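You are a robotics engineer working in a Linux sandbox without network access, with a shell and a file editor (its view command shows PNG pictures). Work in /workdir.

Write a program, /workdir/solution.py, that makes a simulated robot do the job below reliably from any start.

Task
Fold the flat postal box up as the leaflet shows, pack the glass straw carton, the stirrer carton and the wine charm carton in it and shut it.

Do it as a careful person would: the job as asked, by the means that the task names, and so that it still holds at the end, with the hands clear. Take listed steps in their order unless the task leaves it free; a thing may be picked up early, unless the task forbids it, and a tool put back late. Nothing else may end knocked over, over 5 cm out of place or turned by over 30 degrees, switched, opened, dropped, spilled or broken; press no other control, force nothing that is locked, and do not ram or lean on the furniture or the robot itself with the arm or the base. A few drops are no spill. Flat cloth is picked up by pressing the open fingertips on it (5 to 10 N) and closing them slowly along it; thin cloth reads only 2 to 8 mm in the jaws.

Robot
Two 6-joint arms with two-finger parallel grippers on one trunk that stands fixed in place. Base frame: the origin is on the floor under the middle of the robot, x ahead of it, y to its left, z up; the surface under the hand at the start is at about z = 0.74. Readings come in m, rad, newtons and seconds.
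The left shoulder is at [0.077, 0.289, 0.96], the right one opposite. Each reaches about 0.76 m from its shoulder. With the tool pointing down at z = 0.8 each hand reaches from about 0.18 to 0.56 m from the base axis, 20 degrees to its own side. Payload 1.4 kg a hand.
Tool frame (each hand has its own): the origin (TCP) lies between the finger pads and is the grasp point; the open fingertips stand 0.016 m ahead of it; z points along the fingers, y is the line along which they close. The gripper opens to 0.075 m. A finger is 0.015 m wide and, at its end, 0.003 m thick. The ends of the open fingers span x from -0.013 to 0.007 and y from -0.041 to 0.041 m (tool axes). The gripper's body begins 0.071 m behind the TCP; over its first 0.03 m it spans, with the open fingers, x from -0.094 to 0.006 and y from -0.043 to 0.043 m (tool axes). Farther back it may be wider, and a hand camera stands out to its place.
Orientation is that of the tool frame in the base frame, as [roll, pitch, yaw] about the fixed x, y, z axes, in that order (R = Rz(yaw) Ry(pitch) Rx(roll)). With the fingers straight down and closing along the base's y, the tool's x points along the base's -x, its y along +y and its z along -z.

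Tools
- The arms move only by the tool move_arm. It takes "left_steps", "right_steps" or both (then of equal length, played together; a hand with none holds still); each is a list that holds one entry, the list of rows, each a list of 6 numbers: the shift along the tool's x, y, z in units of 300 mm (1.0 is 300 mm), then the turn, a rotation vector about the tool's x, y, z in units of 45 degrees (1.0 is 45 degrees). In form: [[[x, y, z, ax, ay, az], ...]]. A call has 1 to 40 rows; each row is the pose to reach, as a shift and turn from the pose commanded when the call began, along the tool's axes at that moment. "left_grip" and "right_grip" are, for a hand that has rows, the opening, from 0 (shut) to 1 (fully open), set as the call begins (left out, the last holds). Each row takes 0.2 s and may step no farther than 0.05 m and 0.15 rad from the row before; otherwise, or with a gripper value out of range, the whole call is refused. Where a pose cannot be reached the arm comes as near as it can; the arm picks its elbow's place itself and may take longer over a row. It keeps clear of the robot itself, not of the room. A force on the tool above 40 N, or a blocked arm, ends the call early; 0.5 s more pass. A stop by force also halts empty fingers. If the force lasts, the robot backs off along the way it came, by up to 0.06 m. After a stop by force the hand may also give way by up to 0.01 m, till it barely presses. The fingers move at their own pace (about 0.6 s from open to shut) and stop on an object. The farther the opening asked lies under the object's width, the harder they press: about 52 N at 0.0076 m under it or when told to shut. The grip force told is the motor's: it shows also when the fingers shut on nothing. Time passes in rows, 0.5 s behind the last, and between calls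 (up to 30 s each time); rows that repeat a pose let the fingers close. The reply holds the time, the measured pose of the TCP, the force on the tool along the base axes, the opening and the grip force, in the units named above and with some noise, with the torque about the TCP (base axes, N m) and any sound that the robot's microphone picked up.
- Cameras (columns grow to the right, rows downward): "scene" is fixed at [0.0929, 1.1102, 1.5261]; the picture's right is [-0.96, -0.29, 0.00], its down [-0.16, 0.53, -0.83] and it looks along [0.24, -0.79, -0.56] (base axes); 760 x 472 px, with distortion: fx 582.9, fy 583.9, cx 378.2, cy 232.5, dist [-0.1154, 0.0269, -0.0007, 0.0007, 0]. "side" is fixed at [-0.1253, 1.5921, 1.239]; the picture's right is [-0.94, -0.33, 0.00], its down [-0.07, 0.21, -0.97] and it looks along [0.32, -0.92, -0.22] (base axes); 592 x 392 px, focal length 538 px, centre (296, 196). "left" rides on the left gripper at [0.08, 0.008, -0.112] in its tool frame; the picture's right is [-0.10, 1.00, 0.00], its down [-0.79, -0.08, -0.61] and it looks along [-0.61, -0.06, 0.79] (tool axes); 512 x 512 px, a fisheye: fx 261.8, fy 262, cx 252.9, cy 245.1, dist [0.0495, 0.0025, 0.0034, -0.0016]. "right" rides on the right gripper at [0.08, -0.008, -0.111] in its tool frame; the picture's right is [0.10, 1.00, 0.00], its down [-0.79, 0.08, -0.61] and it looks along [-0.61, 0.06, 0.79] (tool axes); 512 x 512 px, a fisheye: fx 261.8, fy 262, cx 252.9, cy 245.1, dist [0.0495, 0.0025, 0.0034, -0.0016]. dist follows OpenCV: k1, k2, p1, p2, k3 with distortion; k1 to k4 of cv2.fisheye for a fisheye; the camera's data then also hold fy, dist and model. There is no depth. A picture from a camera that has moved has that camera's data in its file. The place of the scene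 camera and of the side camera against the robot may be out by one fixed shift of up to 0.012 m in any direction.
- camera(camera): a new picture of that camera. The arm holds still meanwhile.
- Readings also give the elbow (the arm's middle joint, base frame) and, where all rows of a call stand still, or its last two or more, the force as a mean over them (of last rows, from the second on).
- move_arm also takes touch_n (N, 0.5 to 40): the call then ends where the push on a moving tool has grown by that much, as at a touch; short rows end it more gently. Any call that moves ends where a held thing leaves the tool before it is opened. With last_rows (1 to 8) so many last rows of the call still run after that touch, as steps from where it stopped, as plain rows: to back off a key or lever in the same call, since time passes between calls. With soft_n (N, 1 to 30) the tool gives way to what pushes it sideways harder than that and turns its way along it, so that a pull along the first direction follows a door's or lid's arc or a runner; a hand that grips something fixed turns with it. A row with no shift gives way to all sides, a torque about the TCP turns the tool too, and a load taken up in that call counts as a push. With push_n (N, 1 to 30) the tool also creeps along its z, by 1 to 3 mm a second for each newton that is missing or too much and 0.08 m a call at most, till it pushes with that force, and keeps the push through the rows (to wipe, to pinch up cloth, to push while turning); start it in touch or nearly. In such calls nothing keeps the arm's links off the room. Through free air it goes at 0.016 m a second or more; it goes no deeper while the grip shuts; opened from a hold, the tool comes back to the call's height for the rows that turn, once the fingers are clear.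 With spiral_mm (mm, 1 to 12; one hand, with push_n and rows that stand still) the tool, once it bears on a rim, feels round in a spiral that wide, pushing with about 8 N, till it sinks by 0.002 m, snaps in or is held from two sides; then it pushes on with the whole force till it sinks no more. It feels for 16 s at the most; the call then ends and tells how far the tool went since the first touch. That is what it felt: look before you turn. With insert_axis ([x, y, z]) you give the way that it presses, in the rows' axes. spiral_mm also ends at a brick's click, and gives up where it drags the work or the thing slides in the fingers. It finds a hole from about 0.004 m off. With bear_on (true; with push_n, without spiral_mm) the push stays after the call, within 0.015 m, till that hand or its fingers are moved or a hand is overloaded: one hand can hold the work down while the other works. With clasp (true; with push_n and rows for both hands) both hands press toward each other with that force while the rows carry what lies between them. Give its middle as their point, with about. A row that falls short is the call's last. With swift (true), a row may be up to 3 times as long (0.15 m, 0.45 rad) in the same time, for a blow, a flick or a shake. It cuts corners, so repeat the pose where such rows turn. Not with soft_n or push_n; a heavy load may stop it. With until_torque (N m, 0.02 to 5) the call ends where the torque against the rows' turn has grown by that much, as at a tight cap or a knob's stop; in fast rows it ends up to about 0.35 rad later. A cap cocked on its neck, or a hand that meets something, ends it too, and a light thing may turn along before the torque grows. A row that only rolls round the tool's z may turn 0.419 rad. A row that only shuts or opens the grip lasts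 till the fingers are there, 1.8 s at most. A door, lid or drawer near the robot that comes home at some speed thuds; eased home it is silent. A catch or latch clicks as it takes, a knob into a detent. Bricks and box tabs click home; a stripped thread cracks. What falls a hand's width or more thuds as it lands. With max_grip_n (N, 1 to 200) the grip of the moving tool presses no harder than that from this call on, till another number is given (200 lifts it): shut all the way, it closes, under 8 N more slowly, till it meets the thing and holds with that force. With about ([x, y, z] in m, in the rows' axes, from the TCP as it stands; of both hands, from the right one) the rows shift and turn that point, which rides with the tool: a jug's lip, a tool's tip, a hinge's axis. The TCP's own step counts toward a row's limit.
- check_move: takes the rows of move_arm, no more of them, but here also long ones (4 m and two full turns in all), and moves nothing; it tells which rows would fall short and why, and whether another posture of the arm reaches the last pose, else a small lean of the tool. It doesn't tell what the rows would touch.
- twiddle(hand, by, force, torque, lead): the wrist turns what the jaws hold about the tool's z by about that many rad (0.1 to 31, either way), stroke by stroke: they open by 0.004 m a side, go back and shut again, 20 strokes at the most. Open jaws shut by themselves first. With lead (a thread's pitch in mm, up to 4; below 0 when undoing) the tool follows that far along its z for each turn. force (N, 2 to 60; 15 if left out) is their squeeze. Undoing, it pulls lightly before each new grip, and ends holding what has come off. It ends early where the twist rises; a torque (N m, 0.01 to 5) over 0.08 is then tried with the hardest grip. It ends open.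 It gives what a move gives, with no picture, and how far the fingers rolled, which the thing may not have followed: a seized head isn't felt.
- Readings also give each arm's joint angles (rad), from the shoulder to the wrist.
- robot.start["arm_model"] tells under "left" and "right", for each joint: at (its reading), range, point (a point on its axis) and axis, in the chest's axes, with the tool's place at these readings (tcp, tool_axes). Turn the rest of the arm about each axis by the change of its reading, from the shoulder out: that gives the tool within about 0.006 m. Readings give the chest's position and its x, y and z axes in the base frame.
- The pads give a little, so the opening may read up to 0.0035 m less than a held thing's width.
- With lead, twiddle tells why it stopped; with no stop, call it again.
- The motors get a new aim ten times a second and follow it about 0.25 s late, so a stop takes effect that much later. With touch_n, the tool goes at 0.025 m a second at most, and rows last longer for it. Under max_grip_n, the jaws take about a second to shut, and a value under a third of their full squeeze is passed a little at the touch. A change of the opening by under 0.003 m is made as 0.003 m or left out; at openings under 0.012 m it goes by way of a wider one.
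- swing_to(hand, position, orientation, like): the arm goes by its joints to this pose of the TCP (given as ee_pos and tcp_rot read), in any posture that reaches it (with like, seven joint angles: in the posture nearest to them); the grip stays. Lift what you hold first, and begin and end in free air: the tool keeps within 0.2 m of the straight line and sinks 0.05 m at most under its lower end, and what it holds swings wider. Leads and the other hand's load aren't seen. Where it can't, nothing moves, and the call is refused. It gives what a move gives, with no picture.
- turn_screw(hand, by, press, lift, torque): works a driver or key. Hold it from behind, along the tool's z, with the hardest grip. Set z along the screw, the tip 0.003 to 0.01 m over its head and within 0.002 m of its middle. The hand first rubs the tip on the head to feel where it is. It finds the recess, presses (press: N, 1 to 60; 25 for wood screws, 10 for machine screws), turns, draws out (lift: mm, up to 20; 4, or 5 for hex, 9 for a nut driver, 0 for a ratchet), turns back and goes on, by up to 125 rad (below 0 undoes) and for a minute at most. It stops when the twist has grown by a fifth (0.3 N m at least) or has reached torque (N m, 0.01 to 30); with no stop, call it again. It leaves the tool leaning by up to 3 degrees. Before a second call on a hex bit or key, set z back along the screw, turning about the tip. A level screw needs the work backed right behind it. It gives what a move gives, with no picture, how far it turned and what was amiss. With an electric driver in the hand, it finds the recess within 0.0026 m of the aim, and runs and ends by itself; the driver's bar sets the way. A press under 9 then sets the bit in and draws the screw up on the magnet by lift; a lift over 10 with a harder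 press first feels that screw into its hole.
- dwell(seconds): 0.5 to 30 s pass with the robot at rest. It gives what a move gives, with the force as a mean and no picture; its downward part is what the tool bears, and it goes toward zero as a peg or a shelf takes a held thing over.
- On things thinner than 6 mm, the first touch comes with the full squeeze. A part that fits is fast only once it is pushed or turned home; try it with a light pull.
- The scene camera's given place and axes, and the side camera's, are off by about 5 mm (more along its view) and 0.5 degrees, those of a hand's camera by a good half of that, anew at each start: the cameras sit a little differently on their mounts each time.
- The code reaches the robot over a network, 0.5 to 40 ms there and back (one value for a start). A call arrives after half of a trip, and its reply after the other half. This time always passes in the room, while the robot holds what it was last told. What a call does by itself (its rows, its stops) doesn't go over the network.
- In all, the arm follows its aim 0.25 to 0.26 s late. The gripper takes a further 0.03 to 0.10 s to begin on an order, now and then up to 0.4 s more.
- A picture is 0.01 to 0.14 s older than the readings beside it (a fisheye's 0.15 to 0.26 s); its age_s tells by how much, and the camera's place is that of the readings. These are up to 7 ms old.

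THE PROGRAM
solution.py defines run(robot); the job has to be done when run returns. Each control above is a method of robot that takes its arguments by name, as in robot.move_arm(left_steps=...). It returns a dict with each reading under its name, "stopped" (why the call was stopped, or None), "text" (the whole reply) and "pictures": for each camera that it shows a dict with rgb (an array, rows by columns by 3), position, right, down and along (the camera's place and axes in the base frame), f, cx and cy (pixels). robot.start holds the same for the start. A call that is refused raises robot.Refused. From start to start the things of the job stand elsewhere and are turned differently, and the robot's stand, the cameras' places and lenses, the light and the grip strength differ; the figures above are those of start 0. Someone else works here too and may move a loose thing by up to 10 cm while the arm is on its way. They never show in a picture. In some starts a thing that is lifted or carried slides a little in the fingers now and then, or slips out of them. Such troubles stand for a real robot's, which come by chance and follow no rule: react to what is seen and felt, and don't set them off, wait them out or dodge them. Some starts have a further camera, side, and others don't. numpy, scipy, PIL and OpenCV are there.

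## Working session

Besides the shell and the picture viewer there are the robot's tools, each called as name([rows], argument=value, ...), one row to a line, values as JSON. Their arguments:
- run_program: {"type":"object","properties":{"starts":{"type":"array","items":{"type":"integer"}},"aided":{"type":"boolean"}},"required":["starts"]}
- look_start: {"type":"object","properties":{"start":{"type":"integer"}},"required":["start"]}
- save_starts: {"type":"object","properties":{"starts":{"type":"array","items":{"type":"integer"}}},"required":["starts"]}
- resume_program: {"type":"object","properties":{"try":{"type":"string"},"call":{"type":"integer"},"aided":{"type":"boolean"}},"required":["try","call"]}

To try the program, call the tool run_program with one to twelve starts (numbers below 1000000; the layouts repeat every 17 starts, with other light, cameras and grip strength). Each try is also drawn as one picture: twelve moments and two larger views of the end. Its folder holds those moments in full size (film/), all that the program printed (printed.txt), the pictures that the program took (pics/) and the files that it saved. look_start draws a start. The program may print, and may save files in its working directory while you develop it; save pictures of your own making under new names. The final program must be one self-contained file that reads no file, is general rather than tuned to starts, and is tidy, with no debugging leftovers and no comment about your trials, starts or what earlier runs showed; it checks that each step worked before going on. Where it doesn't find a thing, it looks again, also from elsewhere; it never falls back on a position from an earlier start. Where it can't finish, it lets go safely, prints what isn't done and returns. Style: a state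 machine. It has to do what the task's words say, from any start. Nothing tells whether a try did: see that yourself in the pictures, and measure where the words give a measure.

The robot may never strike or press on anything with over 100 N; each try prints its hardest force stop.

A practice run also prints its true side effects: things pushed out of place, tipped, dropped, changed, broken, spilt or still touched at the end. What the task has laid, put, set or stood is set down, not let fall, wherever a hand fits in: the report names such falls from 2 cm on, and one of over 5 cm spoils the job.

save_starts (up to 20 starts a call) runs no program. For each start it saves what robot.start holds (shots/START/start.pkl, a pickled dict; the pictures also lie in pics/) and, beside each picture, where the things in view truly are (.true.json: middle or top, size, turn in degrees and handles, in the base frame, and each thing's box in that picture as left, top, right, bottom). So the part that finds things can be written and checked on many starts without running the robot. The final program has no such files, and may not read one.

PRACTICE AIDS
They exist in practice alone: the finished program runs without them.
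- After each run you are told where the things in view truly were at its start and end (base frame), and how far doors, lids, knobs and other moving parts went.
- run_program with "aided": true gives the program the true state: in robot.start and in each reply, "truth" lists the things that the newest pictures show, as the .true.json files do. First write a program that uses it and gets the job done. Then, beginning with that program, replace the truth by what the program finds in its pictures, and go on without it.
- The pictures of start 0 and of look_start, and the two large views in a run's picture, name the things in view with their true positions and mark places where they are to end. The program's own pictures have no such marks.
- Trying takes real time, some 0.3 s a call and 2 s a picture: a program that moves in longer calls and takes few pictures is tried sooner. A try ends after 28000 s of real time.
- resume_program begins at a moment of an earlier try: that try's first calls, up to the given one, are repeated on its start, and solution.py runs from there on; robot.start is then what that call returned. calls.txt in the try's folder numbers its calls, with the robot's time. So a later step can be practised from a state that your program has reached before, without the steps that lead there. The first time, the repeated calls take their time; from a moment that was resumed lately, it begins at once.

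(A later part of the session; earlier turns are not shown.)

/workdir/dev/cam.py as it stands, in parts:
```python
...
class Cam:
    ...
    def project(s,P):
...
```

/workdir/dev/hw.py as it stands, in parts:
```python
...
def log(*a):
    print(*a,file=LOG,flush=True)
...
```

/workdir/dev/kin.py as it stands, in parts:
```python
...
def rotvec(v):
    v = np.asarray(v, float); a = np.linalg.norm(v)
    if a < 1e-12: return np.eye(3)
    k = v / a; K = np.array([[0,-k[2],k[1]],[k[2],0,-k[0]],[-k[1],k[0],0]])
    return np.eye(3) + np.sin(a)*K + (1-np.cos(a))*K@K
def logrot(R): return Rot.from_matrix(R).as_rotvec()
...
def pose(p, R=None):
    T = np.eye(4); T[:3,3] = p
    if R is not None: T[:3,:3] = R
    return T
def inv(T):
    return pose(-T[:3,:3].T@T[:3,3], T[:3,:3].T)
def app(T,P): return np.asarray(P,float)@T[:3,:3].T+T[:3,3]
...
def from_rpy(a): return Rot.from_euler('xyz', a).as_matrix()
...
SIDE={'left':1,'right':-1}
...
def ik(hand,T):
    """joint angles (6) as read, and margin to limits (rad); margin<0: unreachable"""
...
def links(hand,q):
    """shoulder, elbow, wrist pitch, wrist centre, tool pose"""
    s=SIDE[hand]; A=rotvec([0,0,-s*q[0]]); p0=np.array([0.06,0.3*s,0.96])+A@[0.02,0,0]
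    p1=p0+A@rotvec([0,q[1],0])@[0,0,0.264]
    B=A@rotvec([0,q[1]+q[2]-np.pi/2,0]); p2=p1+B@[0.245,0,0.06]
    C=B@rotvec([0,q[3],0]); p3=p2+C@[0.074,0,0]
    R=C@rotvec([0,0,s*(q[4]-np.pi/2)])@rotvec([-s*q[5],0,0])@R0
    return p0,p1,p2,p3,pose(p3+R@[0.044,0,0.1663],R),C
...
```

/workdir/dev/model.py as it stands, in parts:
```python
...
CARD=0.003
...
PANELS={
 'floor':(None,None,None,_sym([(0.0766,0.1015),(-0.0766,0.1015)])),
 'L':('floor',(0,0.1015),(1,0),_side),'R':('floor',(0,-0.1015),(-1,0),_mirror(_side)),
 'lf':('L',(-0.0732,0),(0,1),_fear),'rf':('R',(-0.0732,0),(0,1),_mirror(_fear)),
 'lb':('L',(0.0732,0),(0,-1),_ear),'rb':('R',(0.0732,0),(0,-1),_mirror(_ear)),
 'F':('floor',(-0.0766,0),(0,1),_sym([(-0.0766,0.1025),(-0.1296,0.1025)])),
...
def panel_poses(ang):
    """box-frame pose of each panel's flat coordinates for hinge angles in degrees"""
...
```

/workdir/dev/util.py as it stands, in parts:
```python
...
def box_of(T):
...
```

run_program(starts=[0,13,9], aided=true)

```text
start 0: the program ran to its end; ended at 149 s after 189 calls; force stops 0; side effects: none; picture: runs/010_start0/film.png
truly, at the start (base frame, m): flat postal box middle [0.393, 0.166, 0.741], turned -92.0 degrees; glass straw carton middle [0.25, -0.158, 0.753], turned 71.0 degrees; flat postal box inside top [0.395, 0.166, 0.743], turned -92.0 degrees; stirrer carton middle [0.319, -0.185, 0.753], turned 68.0 degrees; wine charm carton middle [0.387, -0.213, 0.754], turned 65.0 degrees; white order tray middle [0.319, -0.185, 0.746], turned 68.0 degrees; flat postal box front wall middle [0.29, 0.169, 0.741], turned to -0.0 degrees (shut 90.0, open 0.0); flat postal box wall top middle [0.26, 0.17, 0.741], turned to -0.0 degrees (shut 90.0, open 0.0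); flat postal box right front ear middle [0.287, 0.041, 0.741], turned to -0.0 degrees (shut 90.0, open 0.0); flat postal box inner wall middle [0.231, 0.171, 0.741], turned to 0.0 degrees (shut 90.0, open 0.0); flat postal box right side middle [0.39, 0.038, 0.741], turned to 0.0 degrees (shut 90.0, open 0.0); flat postal box left front ear middle [0.295, 0.297, 0.741], turned to -0.0 degrees (shut 90.0, open 0.0); flat postal box back wall middle [0.497, 0.162, 0.741], turned to -0.0 degrees (shut 90.0, open 0.0); flat postal box left side middle [0.397, 0.294, 0.741], turned to 0.0 degrees (shut 90.0, open 0.0); flat postal box right back ear middle [0.492, 0.035, 0.741], turned to 0.0 degrees (shut 90.0, open 0.0); flat postal box left back ear middle [0.5, 0.29, 0.741], turned to 0.0 degrees (shut 90.0, open 0.0)
truly, at the end (base frame, m): flat postal box middle [0.388, 0.15, 0.741], turned -91.0 degrees; glass straw carton middle [0.25, -0.158, 0.753], turned 71.0 degrees; flat postal box inside top [0.389, 0.15, 0.743], turned -91.0 degrees; stirrer carton middle [0.319, -0.185, 0.753], turned 68.0 degrees; wine charm carton middle [0.387, -0.213, 0.754], turned 65.0 degrees; flat postal box back wall middle [0.491, 0.148, 0.742], turned to 0.0 degrees (shut 90.0, open 0.0); flat postal box right side middle [0.384, 0.022, 0.742], turned to 0.1 degrees (shut 90.0, open 0.0); flat postal box front wall middle [0.284, 0.153, 0.742], turned to 0.0 degrees (shut 90.0, open 0.0); flat postal box right back ear middle [0.487, 0.02, 0.742], turned to 0.1 degrees (shut 90.0, open 0.0); flat postal box left side middle [0.391, 0.278, 0.742], turned to 0.1 degrees (shut 90.0, open 0.0); flat postal box left back ear middle [0.493, 0.276, 0.742], turned to 0.2 degrees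 (shut 90.0, open 0.0); flat postal box wall top middle [0.255, 0.154, 0.742], turned to 0.0 degrees (shut 90.0, open 0.0); flat postal box lid middle [0.589, 0.145, 0.742], turned to -0.0 degrees (shut 90.0, open 0.0); flat postal box right front ear middle [0.282, 0.025, 0.742], turned to 0.0 degrees (shut 90.0, open 0.0); flat postal box left front ear middle [0.288, 0.281, 0.742], turned to 0.1 degrees (shut 90.0, open 0.0); flat postal box inner wall middle [0.225, 0.155, 0.742], turned to 0.0 degrees (shut 90.0, open 0.0)
truly, parts that move: flat postal box front wall turns from 90 (shut) to 0 (open) degrees: -0 at the start, -0 to -0 on the way, 0 at the end; flat postal box wall top turns from 90 (shut) to 0 (open) degrees: -0 at the start, -0 to -0 on the way, 0 at the end; flat postal box right front ear turns from 90 (shut) to 0 (open) degrees: -0 at the start, -0 to -0 on the way, 0 at the end; flat postal box inner wall turns from 90 (shut) to 0 (open) degrees: 0 at the start, 0 to 0 on the way, 0 at the end; flat postal box right side turns from 90 (shut) to 0 (open) degrees: 0 at the start, 0 to 0.1 on the way, 0.1 at the end; flat postal box left front ear turns from 90 (shut) to 0 (open) degrees: -0 at the start, -0 to 0.1 on the way, 0.1 at the end; flat postal box back wall turns from 90 (shut) to 0 (open) degrees: -0 at the start, -0 to 0.1 on the way, 0 at the end; flat postal box left side turns from 90 (shut) to 0 (open) degrees: 0 at the start, 0 to 0.1 on the way, 0.1 at the end

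start 13: the program ran to its end; ended at 145 s after 189 calls; force stops 0; side effects: none; picture: runs/010_start13/film.png
truly, at the start (base frame, m): flat postal box middle [0.418, 0.089, 0.741], turned -91.0 degrees; glass straw carton middle [0.461, -0.272, 0.753], turned -100.0 degrees; flat postal box inside top [0.42, 0.089, 0.743], turned -91.0 degrees; stirrer carton middle [0.388, -0.255, 0.753], turned -103.0 degrees; wine charm carton middle [0.317, -0.239, 0.754], turned -106.0 degrees; flat postal box inner wall middle [0.256, 0.093, 0.741], turned to 0.0 degrees (shut 90.0, open 0.0); flat postal box wall top middle [0.285, 0.092, 0.741], turned to -0.0 degrees (shut 90.0, open 0.0); flat postal box front wall middle [0.315, 0.091, 0.741], turned to -0.0 degrees (shut 90.0, open 0.0); flat postal box right front ear middle [0.313, -0.037, 0.741], turned to -0.0 degrees (shut 90.0, open 0.0); flat postal box right side middle [0.416, -0.039, 0.741], turned to 0.0 degrees (shut 90.0, open 0.0); white order tray middle [0.388, -0.255, 0.746], turned -103.0 degrees; flat postal box left front ear middle [0.318, 0.219, 0.741], turned to -0.0 degrees (shut 90.0, open 0.0); flat postal box left side middle [0.421, 0.217, 0.741], turned to 0.0 degrees (shut 90.0, open 0.0); flat postal box back wall middle [0.522, 0.087, 0.741], turned to -0.0 degrees (shut 90.0, open 0.0); flat postal box right back ear middle [0.518, -0.041, 0.741], turned to 0.0 degrees (shut 90.0, open 0.0); flat postal box left back ear middle [0.524, 0.215, 0.741], turned to 0.0 degrees (shut 90.0, open 0.0)
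truly, at the end (base frame, m): flat postal box middle [0.415, 0.097, 0.741], turned -91.0 degrees; glass straw carton middle [0.461, -0.272, 0.753], turned -100.0 degrees; flat postal box inside top [0.417, 0.096, 0.743], turned -91.0 degrees; stirrer carton middle [0.388, -0.255, 0.753], turned -103.0 degrees; wine charm carton middle [0.317, -0.239, 0.754], turned -106.0 degrees; flat postal box back wall middle [0.518, 0.094, 0.742], turned to 0.0 degrees (shut 90.0, open 0.0); flat postal box right side middle [0.412, -0.032, 0.742], turned to 0.1 degrees (shut 90.0, open 0.0); flat postal box right back ear middle [0.514, -0.034, 0.742], turned to 0.2 degrees (shut 90.0, open 0.0); flat postal box front wall middle [0.312, 0.099, 0.742], turned to 0.0 degrees (shut 90.0, open 0.0); flat postal box right front ear middle [0.309, -0.029, 0.742], turned to -0.0 degrees (shut 90.0, open 0.0); flat postal box wall top middle [0.282, 0.1, 0.742], turned to -0.0 degrees (shut 90.0, open 0.0); flat postal box left side middle [0.418, 0.225, 0.742], turned to 0.1 degrees (shut 90.0, open 0.0); flat postal box lid middle [0.616, 0.092, 0.742], turned to -0.0 degrees (shut 90.0, open 0.0); flat postal box left back ear middle [0.521, 0.222, 0.742], turned to 0.1 degrees (shut 90.0, open 0.0); flat postal box right lid wing middle [0.617, -0.026, 0.742], turned to 0.1 degrees (shut 90.0, open 0.0); flat postal box inner wall middle [0.253, 0.101, 0.742], turned to -0.0 degrees (shut 90.0, open 0.0)
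truly, parts that move: flat postal box inner wall turns from 90 (shut) to 0 (open) degrees: 0 at the start, 0 to 0 on the way, -0 at the end; flat postal box wall top turns from 90 (shut) to 0 (open) degrees: -0 at the start, -0 to -0 on the way, -0 at the end; flat postal box front wall turns from 90 (shut) to 0 (open) degrees: -0 at the start, -0 to 0.1 on the way, 0 at the end; flat postal box right front ear turns from 90 (shut) to 0 (open) degrees: -0 at the start, -0 to -0 on the way, -0 at the end; flat postal box right side turns from 90 (shut) to 0 (open) degrees: 0 at the start, 0 to 0.1 on the way, 0.1 at the end; flat postal box left front ear turns from 90 (shut) to 0 (open) degrees: -0 at the start, -0 to 0.2 on the way, 0.2 at the end; flat postal box left side turns from 90 (shut) to 0 (open) degrees: 0 at the start, 0 to 0.1 on the way, 0.1 at the end; flat postal box back wall turns from 90 (shut) to 0 (open) degrees: -0 at the start, -0 to 0.1 on the way, 0 at the end

start 9: the program crashed; ended at 134 s after 175 calls; force stops 0; side effects: none; picture: runs/010_start9/film.png
truly, at the start (base frame, m): flat postal box middle [0.425, 0.162, 0.741], turned -11.0 degrees; glass straw carton middle [0.324, -0.163, 0.753], turned 88.0 degrees; flat postal box inside top [0.425, 0.164, 0.743], turned -11.0 degrees; stirrer carton middle [0.399, -0.17, 0.753], turned 85.0 degrees; wine charm carton middle [0.472, -0.176, 0.754], turned 82.0 degrees; white order tray middle [0.399, -0.17, 0.746], turned 85.0 degrees; flat postal box inner wall middle [0.393, 0.003, 0.741], turned to 0.0 degrees (shut 90.0, open 0.0); flat postal box wall top middle [0.399, 0.032, 0.741], turned to -0.0 degrees (shut 90.0, open 0.0); flat postal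 box left front ear middle [0.279, 0.086, 0.741], turned to -0.0 degrees (shut 90.0, open 0.0); flat postal box front wall middle [0.405, 0.061, 0.741], turned to -0.0 degrees (shut 90.0, open 0.0); flat postal box left side middle [0.299, 0.187, 0.741], turned to 0.0 degrees (shut 90.0, open 0.0); flat postal box right front ear middle [0.531, 0.037, 0.741], turned to -0.0 degrees (shut 90.0, open 0.0); flat postal box left back ear middle [0.319, 0.288, 0.741], turned to 0.0 degrees (shut 90.0, open 0.0); flat postal box back wall middle [0.444, 0.264, 0.741], turned to -0.0 degrees (shut 90.0, open 0.0); flat postal box right side middle [0.55, 0.138, 0.741], turned to 0.0 degrees (shut 90.0, open 0.0); flat postal box left lid wing middle [0.349, 0.386, 0.741], turned to 0.0 degrees (shut 90.0, open 0.0)
truly, at the end (base frame, m): flat postal box middle [0.408, 0.165, 0.741], turned -12.0 degrees; glass straw carton middle [0.324, -0.163, 0.753], turned 88.0 degrees; flat postal box inside top [0.408, 0.167, 0.743], turned -12.0 degrees; stirrer carton middle [0.399, -0.17, 0.753], turned 85.0 degrees; wine charm carton middle [0.472, -0.176, 0.754], turned 82.0 degrees; flat postal box left front ear middle [0.262, 0.09, 0.742], turned to 0.0 degrees (shut 90.0, open 0.0); flat postal box front wall middle [0.387, 0.064, 0.742], turned to 0.1 degrees (shut 90.0, open 0.0); flat postal box wall top middle [0.381, 0.035, 0.742], turned to 0.0 degrees (shut 90.0, open 0.0); flat postal box inner wall middle [0.375, 0.006, 0.742], turned to 0.0 degrees (shut 90.0, open 0.0); flat postal box left side middle [0.282, 0.191, 0.742], turned to 0.2 degrees (shut 90.0, open 0.0); flat postal box left lid wing middle [0.334, 0.389, 0.742], turned to 0.1 degrees (shut 90.0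, open 0.0); flat postal box right front ear middle [0.513, 0.039, 0.742], turned to -0.0 degrees (shut 90.0, open 0.0); flat postal box left back ear middle [0.303, 0.291, 0.742], turned to 0.3 degrees (shut 90.0, open 0.0); flat postal box back wall middle [0.428, 0.267, 0.742], turned to 0.1 degrees (shut 90.0, open 0.0); flat postal box right side middle [0.533, 0.14, 0.742], turned to 0.2 degrees (shut 90.0, open 0.0); flat postal box lid flap middle [0.467, 0.454, 0.742], turned to -0.0 degrees (shut 90.0, open 0.0)
truly, parts that move: flat postal box inner wall turns from 90 (shut) to 0 (open) degrees: 0 at the start, 0 to 0 on the way, 0 at the end; flat postal box wall top turns from 90 (shut) to 0 (open) degrees: -0 at the start, -0 to -0 on the way, 0 at the end; flat postal box left front ear turns from 90 (shut) to 0 (open) degrees: -0 at the start, -0 to -0 on the way, 0 at the end; flat postal box front wall turns from 90 (shut) to 0 (open) degrees: -0 at the start, -0 to 0.1 on the way, 0.1 at the end; flat postal box left side turns from 90 (shut) to 0 (open) degrees: 0 at the start, 0 to 0.2 on the way, 0.2 at the end; flat postal box right front ear turns from 90 (shut) to 0 (open) degrees: -0 at the start, -0 to -0 on the way, -0 at the end; flat postal box left back ear turns from 90 (shut) to 0 (open) degrees: 0 at the start, 0 to 0.3 on the way, 0.3 at the end; flat postal box back wall turns from 90 (shut) to 0 (open) degrees: -0 at the start, -0 to 0.1 on the way, 0.1 at the end
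Traceback (most recent call last):
  File "solution.py", line 158, in run
    T=tip_pose(B,[0.03,-0.03,0.003],R); b.swing(h,pose(T[:3,3]+[0,0,0.06],T[:3,:3])); b.go({h:pose(T[:3,3]+[0,0,0.01],T[:3,:3])},{h:0})
                                        ~~~~~~~^^^^^^^^^^^^^^^^^^^^^^^^^^^^^^^^^^^^^
  File "solution.py", line 90, in swing
    r=s.robot.swing_to(hand=h,position=list(T[:3,3]),orientation=list(rpy(T[:3,:3]))); s.cmd[h]=T.copy(); s.note(r,'swing'); return r
Refused: it found no way there; nothing moved
```

```bash
cd /workdir/dev; cat > fit.py <<'E'
from scipy.ndimage import gaussian_filter1d
# ---- straight pieces of the flat blank that show in a picture
def flat_lines():
    half=[(-0.188,0),(-0.188,0.040),(-0.191,0.042),(-0.191,0.072),(-0.188,0.074),(-0.188,0.0975),(-0.1363,0.0985),None,
          (-0.132,0.1035),(-0.132,0.1425),(-0.112,0.1535),(-0.0732,0.1535),(-0.0732,0.1548),(0.0732,0.1548),(0.0732,0.1535),(0.112,0.1535),(0.132,0.1425),(0.132,0.108),None,
          (0.143,0.112),(0.156,0.125),(0.171,0.135),(0.187,0.142),(0.249,0.142),(0.266,0.097),None,(0.273,0.090),(0.318,0.078),(0.318,0)]
    L=[(a,b,0) for a,b in zip(half,half[1:]) if a and b and np.hypot(a[0]-b[0],a[1]-b[1])>0.01]
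    L+=[((u,0),(u,v),1) for u,v in ((-0.0766,0.034),(0.0766,0.098),(0.1297,0.095),(0.273,0.088),(-0.133,0.096))]
    L+=[((-0.07,0.1015),(0.07,0.1015),1),((0.138,0.097),(0.264,0.097),1),((-0.0732,0.106),(-0.0732,0.15),1),((0.0732,0.106),(0.0732,0.15),1)]
    L+=[((b[0],-b[1]),(a[0],-a[1]),k) for a,b,k in L]
    A=[];Bb=[];K=[]
    for a,b,k in L:
        a,b=np.array(a),np.array(b); n=max(1,int(round(np.linalg.norm(b-a)/0.016)))
        for i in range(n): A.append(a+(b-a)*(i+0.1)/n); Bb.append(a+(b-a)*(i+0.9)/n); K.append(k)
    return np.array(A),np.array(Bb),np.array(K)
FA,FB,FK=flat_lines()
def features(rgb):
    im=rgb.astype(np.float32)+3; L=np.log(im); lum=np.log(im.mean(2))
    s=cv2.GaussianBlur(L,(0,0),1.0); rg=s[...,0]-s[...,1]; gb=s[...,1]-s[...,2]
    ok=((s[...,0]-s[...,2]>0.25)&(rg>0.06)&(rg<0.5)&(gb<0.75)&(s.mean(2)>np.log(45))).astype(np.uint8)
    ok=cv2.morphologyEx(ok,cv2.MORPH_CLOSE,np.ones((5,5),np.uint8)); ok=cv2.erode(ok,np.ones((5,5),np.uint8))
    return np.dstack([lum,L[...,0]-L[...,1],L[...,1]-L[...,2],ok.astype(np.float32)])
def profiles(feat,pa,pb,R,step=0.5):
    t=pb-pa; n=np.stack([t[:,1],-t[:,0]],-1); n/=np.linalg.norm(n,axis=1,keepdims=True)+1e-9
    off=np.arange(-R,R+1e-6,step); s=np.linspace(0,1,7)
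    uv=(pa[:,None,None]+t[:,None,None]*s[None,:,None,None]+n[:,None,None]*off[None,None,:,None]).astype(np.float32)
    uv=uv.reshape(-1,len(off),2)
    p=cv2.remap(feat,uv[...,0],uv[...,1],cv2.INTER_LINEAR).reshape(len(pa),7,len(off),4)
    return p.mean(1),n,off
def flat_response(cam,feat,B,R):
    out=np.stack([-(FB-FA)[:,1],(FB-FA)[:,0]],-1); out/=np.linalg.norm(out,axis=1,keepdims=True)
    c=app(inv(B),cam.pos); facing=((c[:2]-FA)*out).sum(1)>0
    w=np.where((FK==0)&facing,CARD/2,CARD)
    a,b=np.c_[FA,w],np.c_[FB,w]; mid=(a+b)/2
    pa,pb=cam.project(app(B,a)),cam.project(app(B,b))
    p,n,off=profiles(feat,pa,pb,R)
    px=((cam.project(app(B,mid+np.c_[out,0*w]*0.001))-cam.project(app(B,mid)))*n).sum(1)
    ok=p[...,3]>0.99
    step=gaussian_filter1d(p[...,1],2.4,axis=1,order=1)*2.4*2.5*np.sign(px)[:,None]
    r=np.tanh(step/0.05)
    for lo,hi,s in ((0,0.6,2.4),(0.6,1.1,3.6),(1.1,2,6),(2,99,10)):
        m=(FK==1)&(np.abs(px)>=lo)&(np.abs(px)<hi)
        if m.any(): r[m]=np.tanh(gaussian_filter1d(p[m,:,0],s,axis=1,order=2,truncate=5)*s*s/0.04)
    return mid,n,off,np.where(ok,r,0),ok,px
def moved(B,d,about):
    R=rotvec(d[3:6]); return pose(about+d[:3]-R@about,R)@B
def climb(J,off,resp,sigma,rng,rounds=5,n=500):
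    """the change of the parameters under which the pieces, moved by J, meet the most response"""
    idx=np.arange(len(J)); mean=np.zeros(len(sigma)); Lc=np.diag(sigma); st=off[1]-off[0]
    for k in range(rounds):
        d=mean+rng.standard_normal((n,len(sigma)))@Lc.T; d[0]=mean
        spread=np.sqrt(np.median(((J@Lc)**2).sum(1))); blur=max(0.5,0.22*spread)
        r=gaussian_filter1d(np.maximum(resp,0)**2,blur/st,axis=1,mode='constant')*np.sqrt(1+(blur/1.5)**2)
        i=np.clip(np.rint((d@J.T-off[0])/st).astype(int),0,len(off)-1)
        sc=r[idx,i].sum(1)-0.5*((d/sigma)**2).sum(1)
        top=d[np.argsort(-sc)[:n//16]]; mean=top[:n//40].mean(0)
        Lc=np.linalg.cholesky(0.8*np.cov(top.T)+0.08*Lc@Lc.T)
    return mean
def peaks(off,resp,centre,win):
    g=resp*np.exp(-0.5*((off[None]-centre[:,None])/win)**2); i=np.clip(g.argmax(1),1,len(off)-2); k=np.arange(len(i))
    for _ in range(4): i=np.clip(i+np.argmax(np.stack([resp[k,i-1],resp[k,i]+1e-9,resp[k,i+1]]),0)-1,1,len(off)-2)
    a,b,c=resp[k,i-1],resp[k,i],resp[k,i+1]
    return off[i]+np.clip(0.5*(a-c)/np.minimum(a-2*b+c,-1e-6),-1,1)*(off[1]-off[0]),b
def fit_flat(cam,B,sigma,about,seed=0):
    feat=features(cam.rgb); rng=np.random.default_rng(seed); sigma=np.array(sigma); B0=B
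    def lin(B,R):
        mid,n,off,resp,ok,px=flat_response(cam,feat,B,R); p0=cam.project(app(B,mid))
        J=np.stack([((cam.project(app(moved(B,e*1e-4,about),mid))-p0)*n).sum(1)/1e-4 for e in np.eye(6)],1)
        return J,off,resp,ok,px
    for R,sc in ((45,1),(20,0.35),(10,0.12)):
        J,off,resp,ok,px=lin(B,R); m=ok.any(1)
        B=moved(B,climb(J[m],off,resp[m],sigma*sc,rng),about)
    for win in (3,2,1.5,1.5):
        J,off,resp,ok,px=lin(B,16); e,s=peaks(off,resp,np.zeros(len(J)),win); seen=ok[:,len(off)//2]
        d=np.zeros(6)
        for _ in range(4):
            w=seen*np.clip(s,0,1)**2/(1+((e-J@d)/0.8)**2)**2/0.5**2
            H=J.T@(J*w[:,None])+np.diag(1/sigma**2); d=np.linalg.solve(H,J.T@(w*e))
        B=moved(B,d,about)
    good=seen&(s>0.25)&(np.abs(e-J@d)<1.5)
    return B,H,good.sum(),seen.sum(),np.where(good,(e-J@d)/px,np.nan)
E
cat >> util.py <<'E'
exec(open('/workdir/dev/fit.py').read())
def load(run,n): 
    return pickle.load(open(glob.glob(f'/workdir/runs/{run}*/{n}.pkl')[0],'rb'))
def draw(cam,B,ang={},im=None,col=(0,255,0)):
    im=cam.rgb[...,::-1].copy() if im is None else im
    for n,T in panel_poses(ang).items():
        P=np.array(PANELS[n][3]); P=np.concatenate([np.linspace(a,b,6) for a,b in zip(P,np.roll(P,-1,0))])
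        uv=cam.project(app(B@T,np.c_[P,np.full(len(P),CARD/2)])); cv2.polylines(im,[np.int32(np.clip(uv,-2000,2000)*16)],True,col,1,cv2.LINE_AA,4)
    return im
E
cat > cal1.py <<'E'
from util import *
import time,os
out=[];ims=[];res=[]
for run in ('010_start0','010_start13','010_start9'):
  for h in SIDE:
    for i in range(32):
        if not os.path.exists(f'../runs/{run}/{h}{i:02d}.pkl'): continue
        e=load(run,f'{h}{i:02d}'); T={t['name']:t for t in e['truth']}
        if 'flat postal box' not in T: continue
        B=box_of(T); cam=Cam(e['p']); t=time.time()
        Bf,H,g,n,r=fit_flat(cam,B,[0.006]*3+[0.04]*3,cam.pos)
        D=B@inv(Bf); Tm=pose(e['r'][h+'_ee_pos'],from_rpy(e['r'][h+'_tcp_rot'])); Tt=D@Tm
        out.append(dict(run=run,h=h,i=i,Tm=Tm,Tt=Tt,H=H,g=g,n=n,cam=e['p'],cmd=e['cmd'][h],D=D,F=e['r'][h+'_contact_force'])); 
        if g>0.7*n: res.append(r)
        if run=='010_start0' and (i%3==0 or i>25): print(h,i,g,n,'dp',(Tt[:3,3]-Tm[:3,3])*1e3,'tool rot',np.degrees(Tm[:3,:3].T@logrot(D[:3,:3])),round(time.time()-t,2))
        if run=='010_start0' and i in(0,5,27): ims.append(draw(cam,Bf))
pickle.dump(out,open('cal1.pkl','wb'))
cv2.imwrite('../v/a.png',np.vstack([np.hstack(ims[:3]),np.hstack(ims[3:])])[::1])
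r=np.nanmedian(res,0); N=len(r)//2
print([ (tuple(np.round((FA[i]+FB[i])*500).astype(int).tolist()),round(float(r[i]),1)) for i in range(N) if abs(r[i])>0.5])
print(np.percentile([o['g']/max(o['n'],1) for o in out],[5,20,50,90]))
E
python3 cal1.py 2>&1 | grep -v Warn
```

```text
left 0 105 134 dp [-0.272  2.392 -5.319] tool rot [-1.278  2.59   0.524] 0.06
left 3 149 169 dp [-0.632 -0.599 -2.18 ] tool rot [ 1.368  2.341 -0.192] 0.05
left 6 100 121 dp [ 1.091  3.284 -2.016] tool rot [0.777 2.561 1.174] 0.05
left 9 93 117 dp [4.112 2.488 1.378] tool rot [-1.375  2.749  0.533] 0.05
left 12 111 144 dp [8.479 6.148 4.122] tool rot [-1.063  2.683  1.828] 0.05
left 15 122 152 dp [9.591 1.425 5.723] tool rot [-0.635  2.964  1.636] 0.07
left 18 130 167 dp [  0.938   2.476 -11.755] tool rot [-2.574 -1.938 -0.195] 0.06
left 21 120 158 dp [ 3.377  7.977 -1.403] tool rot [-2.59  -1.894  1.79 ] 0.07
left 24 90 113 dp [2.678 5.179 1.465] tool rot [-3.142  0.639  1.644] 0.06
left 26 60 77 dp [2.096 5.809 1.166] tool rot [-2.985  1.183  0.563] 0.05
left 27 60 78 dp [2.71  4.557 3.559] tool rot [-2.822  0.986  0.643] 0.05
left 28 61 77 dp [1.487 1.759 3.873] tool rot [-2.759  1.098  0.763] 0.05
left 29 59 77 dp [3.599 7.525 3.038] tool rot [-3.337  0.948  0.469] 0.05
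left 30 61 77 dp [1.387 2.769 3.091] tool rot [-2.82   1.135  0.864] 0.05
left 31 60 78 dp [4.798 5.238 4.383] tool rot [-2.878  0.779  0.496] 0.05
right 0 91 118 dp [-5.922 -0.991  1.46 ] tool rot [-0.631  1.247 -2.568] 0.05
right 3 115 154 dp [-5.195  2.004 -7.27 ] tool rot [-1.506 -0.812 -1.182] 0.05
right 6 120 172 dp [-7.685  3.633 -4.52 ] tool rot [-0.752 -1.715 -1.807] 0.05
right 9 120 160 dp [-7.135  3.183 -5.097] tool rot [-1.669 -0.338 -1.649] 0.05
right 12 93 123 dp [-3.902 -0.464  0.425] tool rot [-1.354  1.042 -2.045] 0.05
right 15 90 117 dp [-0.112  0.943 -4.377] tool rot [-2.077 -2.05  -2.059] 0.05
right 18 103 131 dp [-4.744 -0.122  0.31 ] tool rot [-1.501  0.2   -2.044] 0.05
right 21 126 179 dp [-5.503 -0.548  4.627] tool rot [-1.08   1.497 -2.786] 0.05
right 24 134 165 dp [-3.734 -0.396 -0.367] tool rot [-0.543 -2.386 -2.699] 0.05
right 26 80 107 dp [-2.998 -0.829 -3.039] tool rot [-1.348 -1.826 -2.032] 0.05
right 27 77 107 dp [-1.6    0.677 -0.019] tool rot [-1.547 -2.224 -1.874] 0.05
right 28 80 107 dp [ 0.921 -1.765 -0.933] tool rot [-1.399 -2.371 -1.696] 0.06
right 29 78 107 dp [-2.374  2.336  0.399] tool rot [-1.716 -2.367 -1.943] 0.05
right 30 79 107 dp [-2.855  1.937 -0.143] tool rot [-1.888 -2.221 -2.118] 0.05
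right 31 77 107 dp [ 2.007 -0.967 -0.127] tool rot [-1.41  -2.469 -1.644] 0.05
[((-179, 98), -1.1), ((-132, 113), 1.2), ((-132, 133), 1.3), ((-122, 148), 0.9), ((-83, 154), -0.6), ((122, 148), 0.5), ((132, 134), 0.8), ((132, 117), 1.1), ((195, 142), 0.7), ((210, 142), 0.9), ((252, 134), -0.5), ((263, 104), 0.9), ((280, 88), 1.8), ((296, 84), 2.4), ((310, 80), 2.3), ((318, 23), 1.9), ((130, 87), -0.8), ((-133, 8), -3.4), ((-133, 24), -2.3), ((-133, 40), -2.9), ((-133, 56), -3.0), ((-133, 88), -2.8), ((-73, 128), -0.5)]
[0.69  0.724 0.77  0.866]
```

View /workdir/v/a.png

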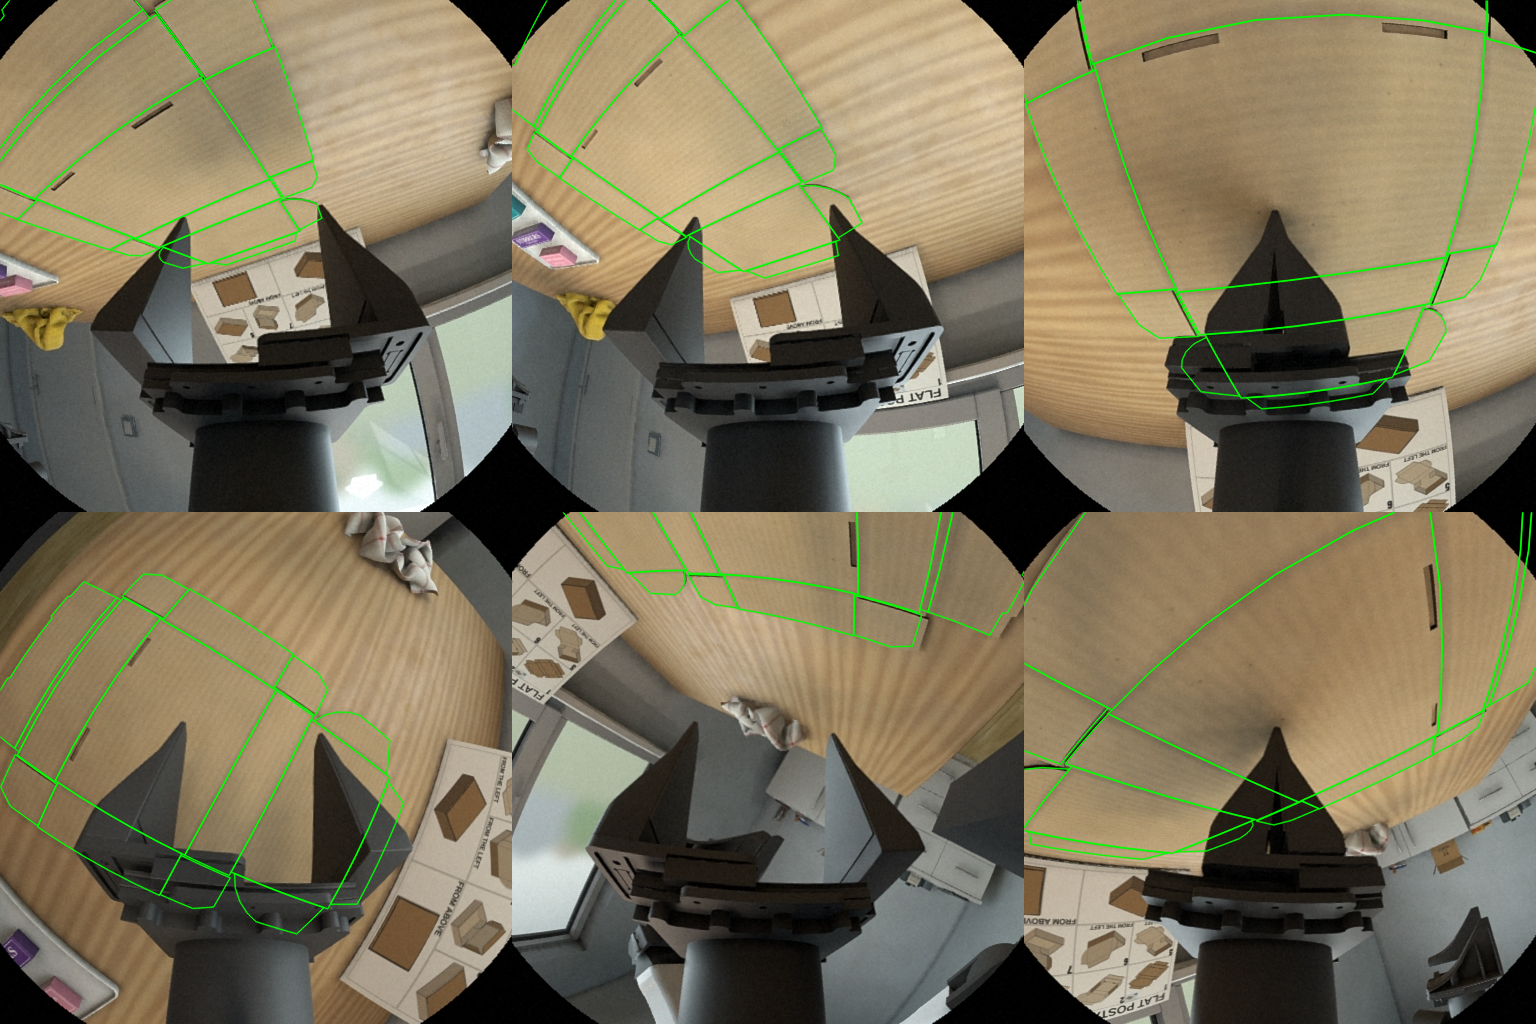

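```bash
cd /workdir/dev; cat > plot.py <<'E'
import numpy as np,cv2
def scatter(x,y,title='',col=None,w=300,h=220,yr=None):
    im=np.full((h,w,3),255,np.uint8); x=np.array(x,float);y=np.array(y,float)
    x0,x1=x.min(),x.max(); y0,y1=yr or np.percentile(y,[1,99]); 
    X=lambda v:int(10+(v-x0)/(x1-x0+1e-12)*(w-20)); Y=lambda v:int(h-20-(np.clip(v,y0,y1)-y0)/(y1-y0+1e-12)*(h-40))
    cv2.line(im,(X(0),0),(X(0),h),(200,200,200));cv2.line(im,(0,Y(0)),(w,Y(0)),(200,200,200))
    C=[(255,0,0),(0,0,255),(0,160,0),(0,0,0),(200,0,200),(0,160,200)]
    for i in range(len(x)): cv2.circle(im,(X(x[i]),Y(y[i])),2,C[0 if col is None else int(col[i])%6],-1)
    cv2.putText(im,f'{title} y[{y0:.3g},{y1:.3g}]',(3,12),0,0.42,(0,0,0)); cv2.putText(im,f'x[{x0:.3g},{x1:.3g}]',(3,h-4),0,0.42,(0,0,0))
    cv2.rectangle(im,(0,0),(w-1,h-1),(0,0,0)); return im
E
cat > cal2.py <<'E'
from util import *
from plot import *
out=pickle.load(open('cal1.pkl','rb'))
def grav(h,q):
    p0,p1,p2,p3,T,C=links(h,q); s=SIDE[h]; y=C[:,1]
    ax=np.array([[0,0,-s],y,y,y,s*C[:,2],-s*T[:3,2]]); pt=[np.array([0.06,0.3*s,0.96]),p0,p1,p2,p3,p3]
    ms=[(1,1.3,(p0+p1)/2),(2,0.9,(p1+p2)/2),(3,0.45,(p2+p3)/2),(4,0.35,p3+T[:3,2]*0.02),(5,0.65,app(T,[-0.038,0,-0.09]))]
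    return np.array([sum(ax[j]@np.cross(c-pt[j],[0,0,-9.81*m]) for k,m,c in ms if k>=j) for j in range(6)])
rows=[]
for h in SIDE:
    O=[o for o in out if o['h']==h and o['g']>85 and o['i']<26]
    dq=np.array([ik(h,o['Tt'])[0]-ik(h,o['Tm'])[0] for o in O]); G=np.array([grav(h,ik(h,o['Tm'])[0]) for o in O])
    lag=np.array([ik(h,o['Tm'])[0]-ik(h,o['cmd'])[0] for o in O])
    col=[['010_start0','010_start13','010_start9'].index(o['run']) for o in O]
    rows.append(np.hstack([scatter(G[:,j] if j else lag[:,0],np.degrees(dq[:,j]),f'{h} J{j+1}',col) for j in range(6)]))
    rows.append(np.hstack([scatter(lag[:,j],np.degrees(dq[:,j]),f'lag {h} J{j+1}',col) for j in range(6)]))
cv2.imwrite('../v/a.png',np.vstack(rows))
E
python3 cal2.py
```

```text
(no output)
```

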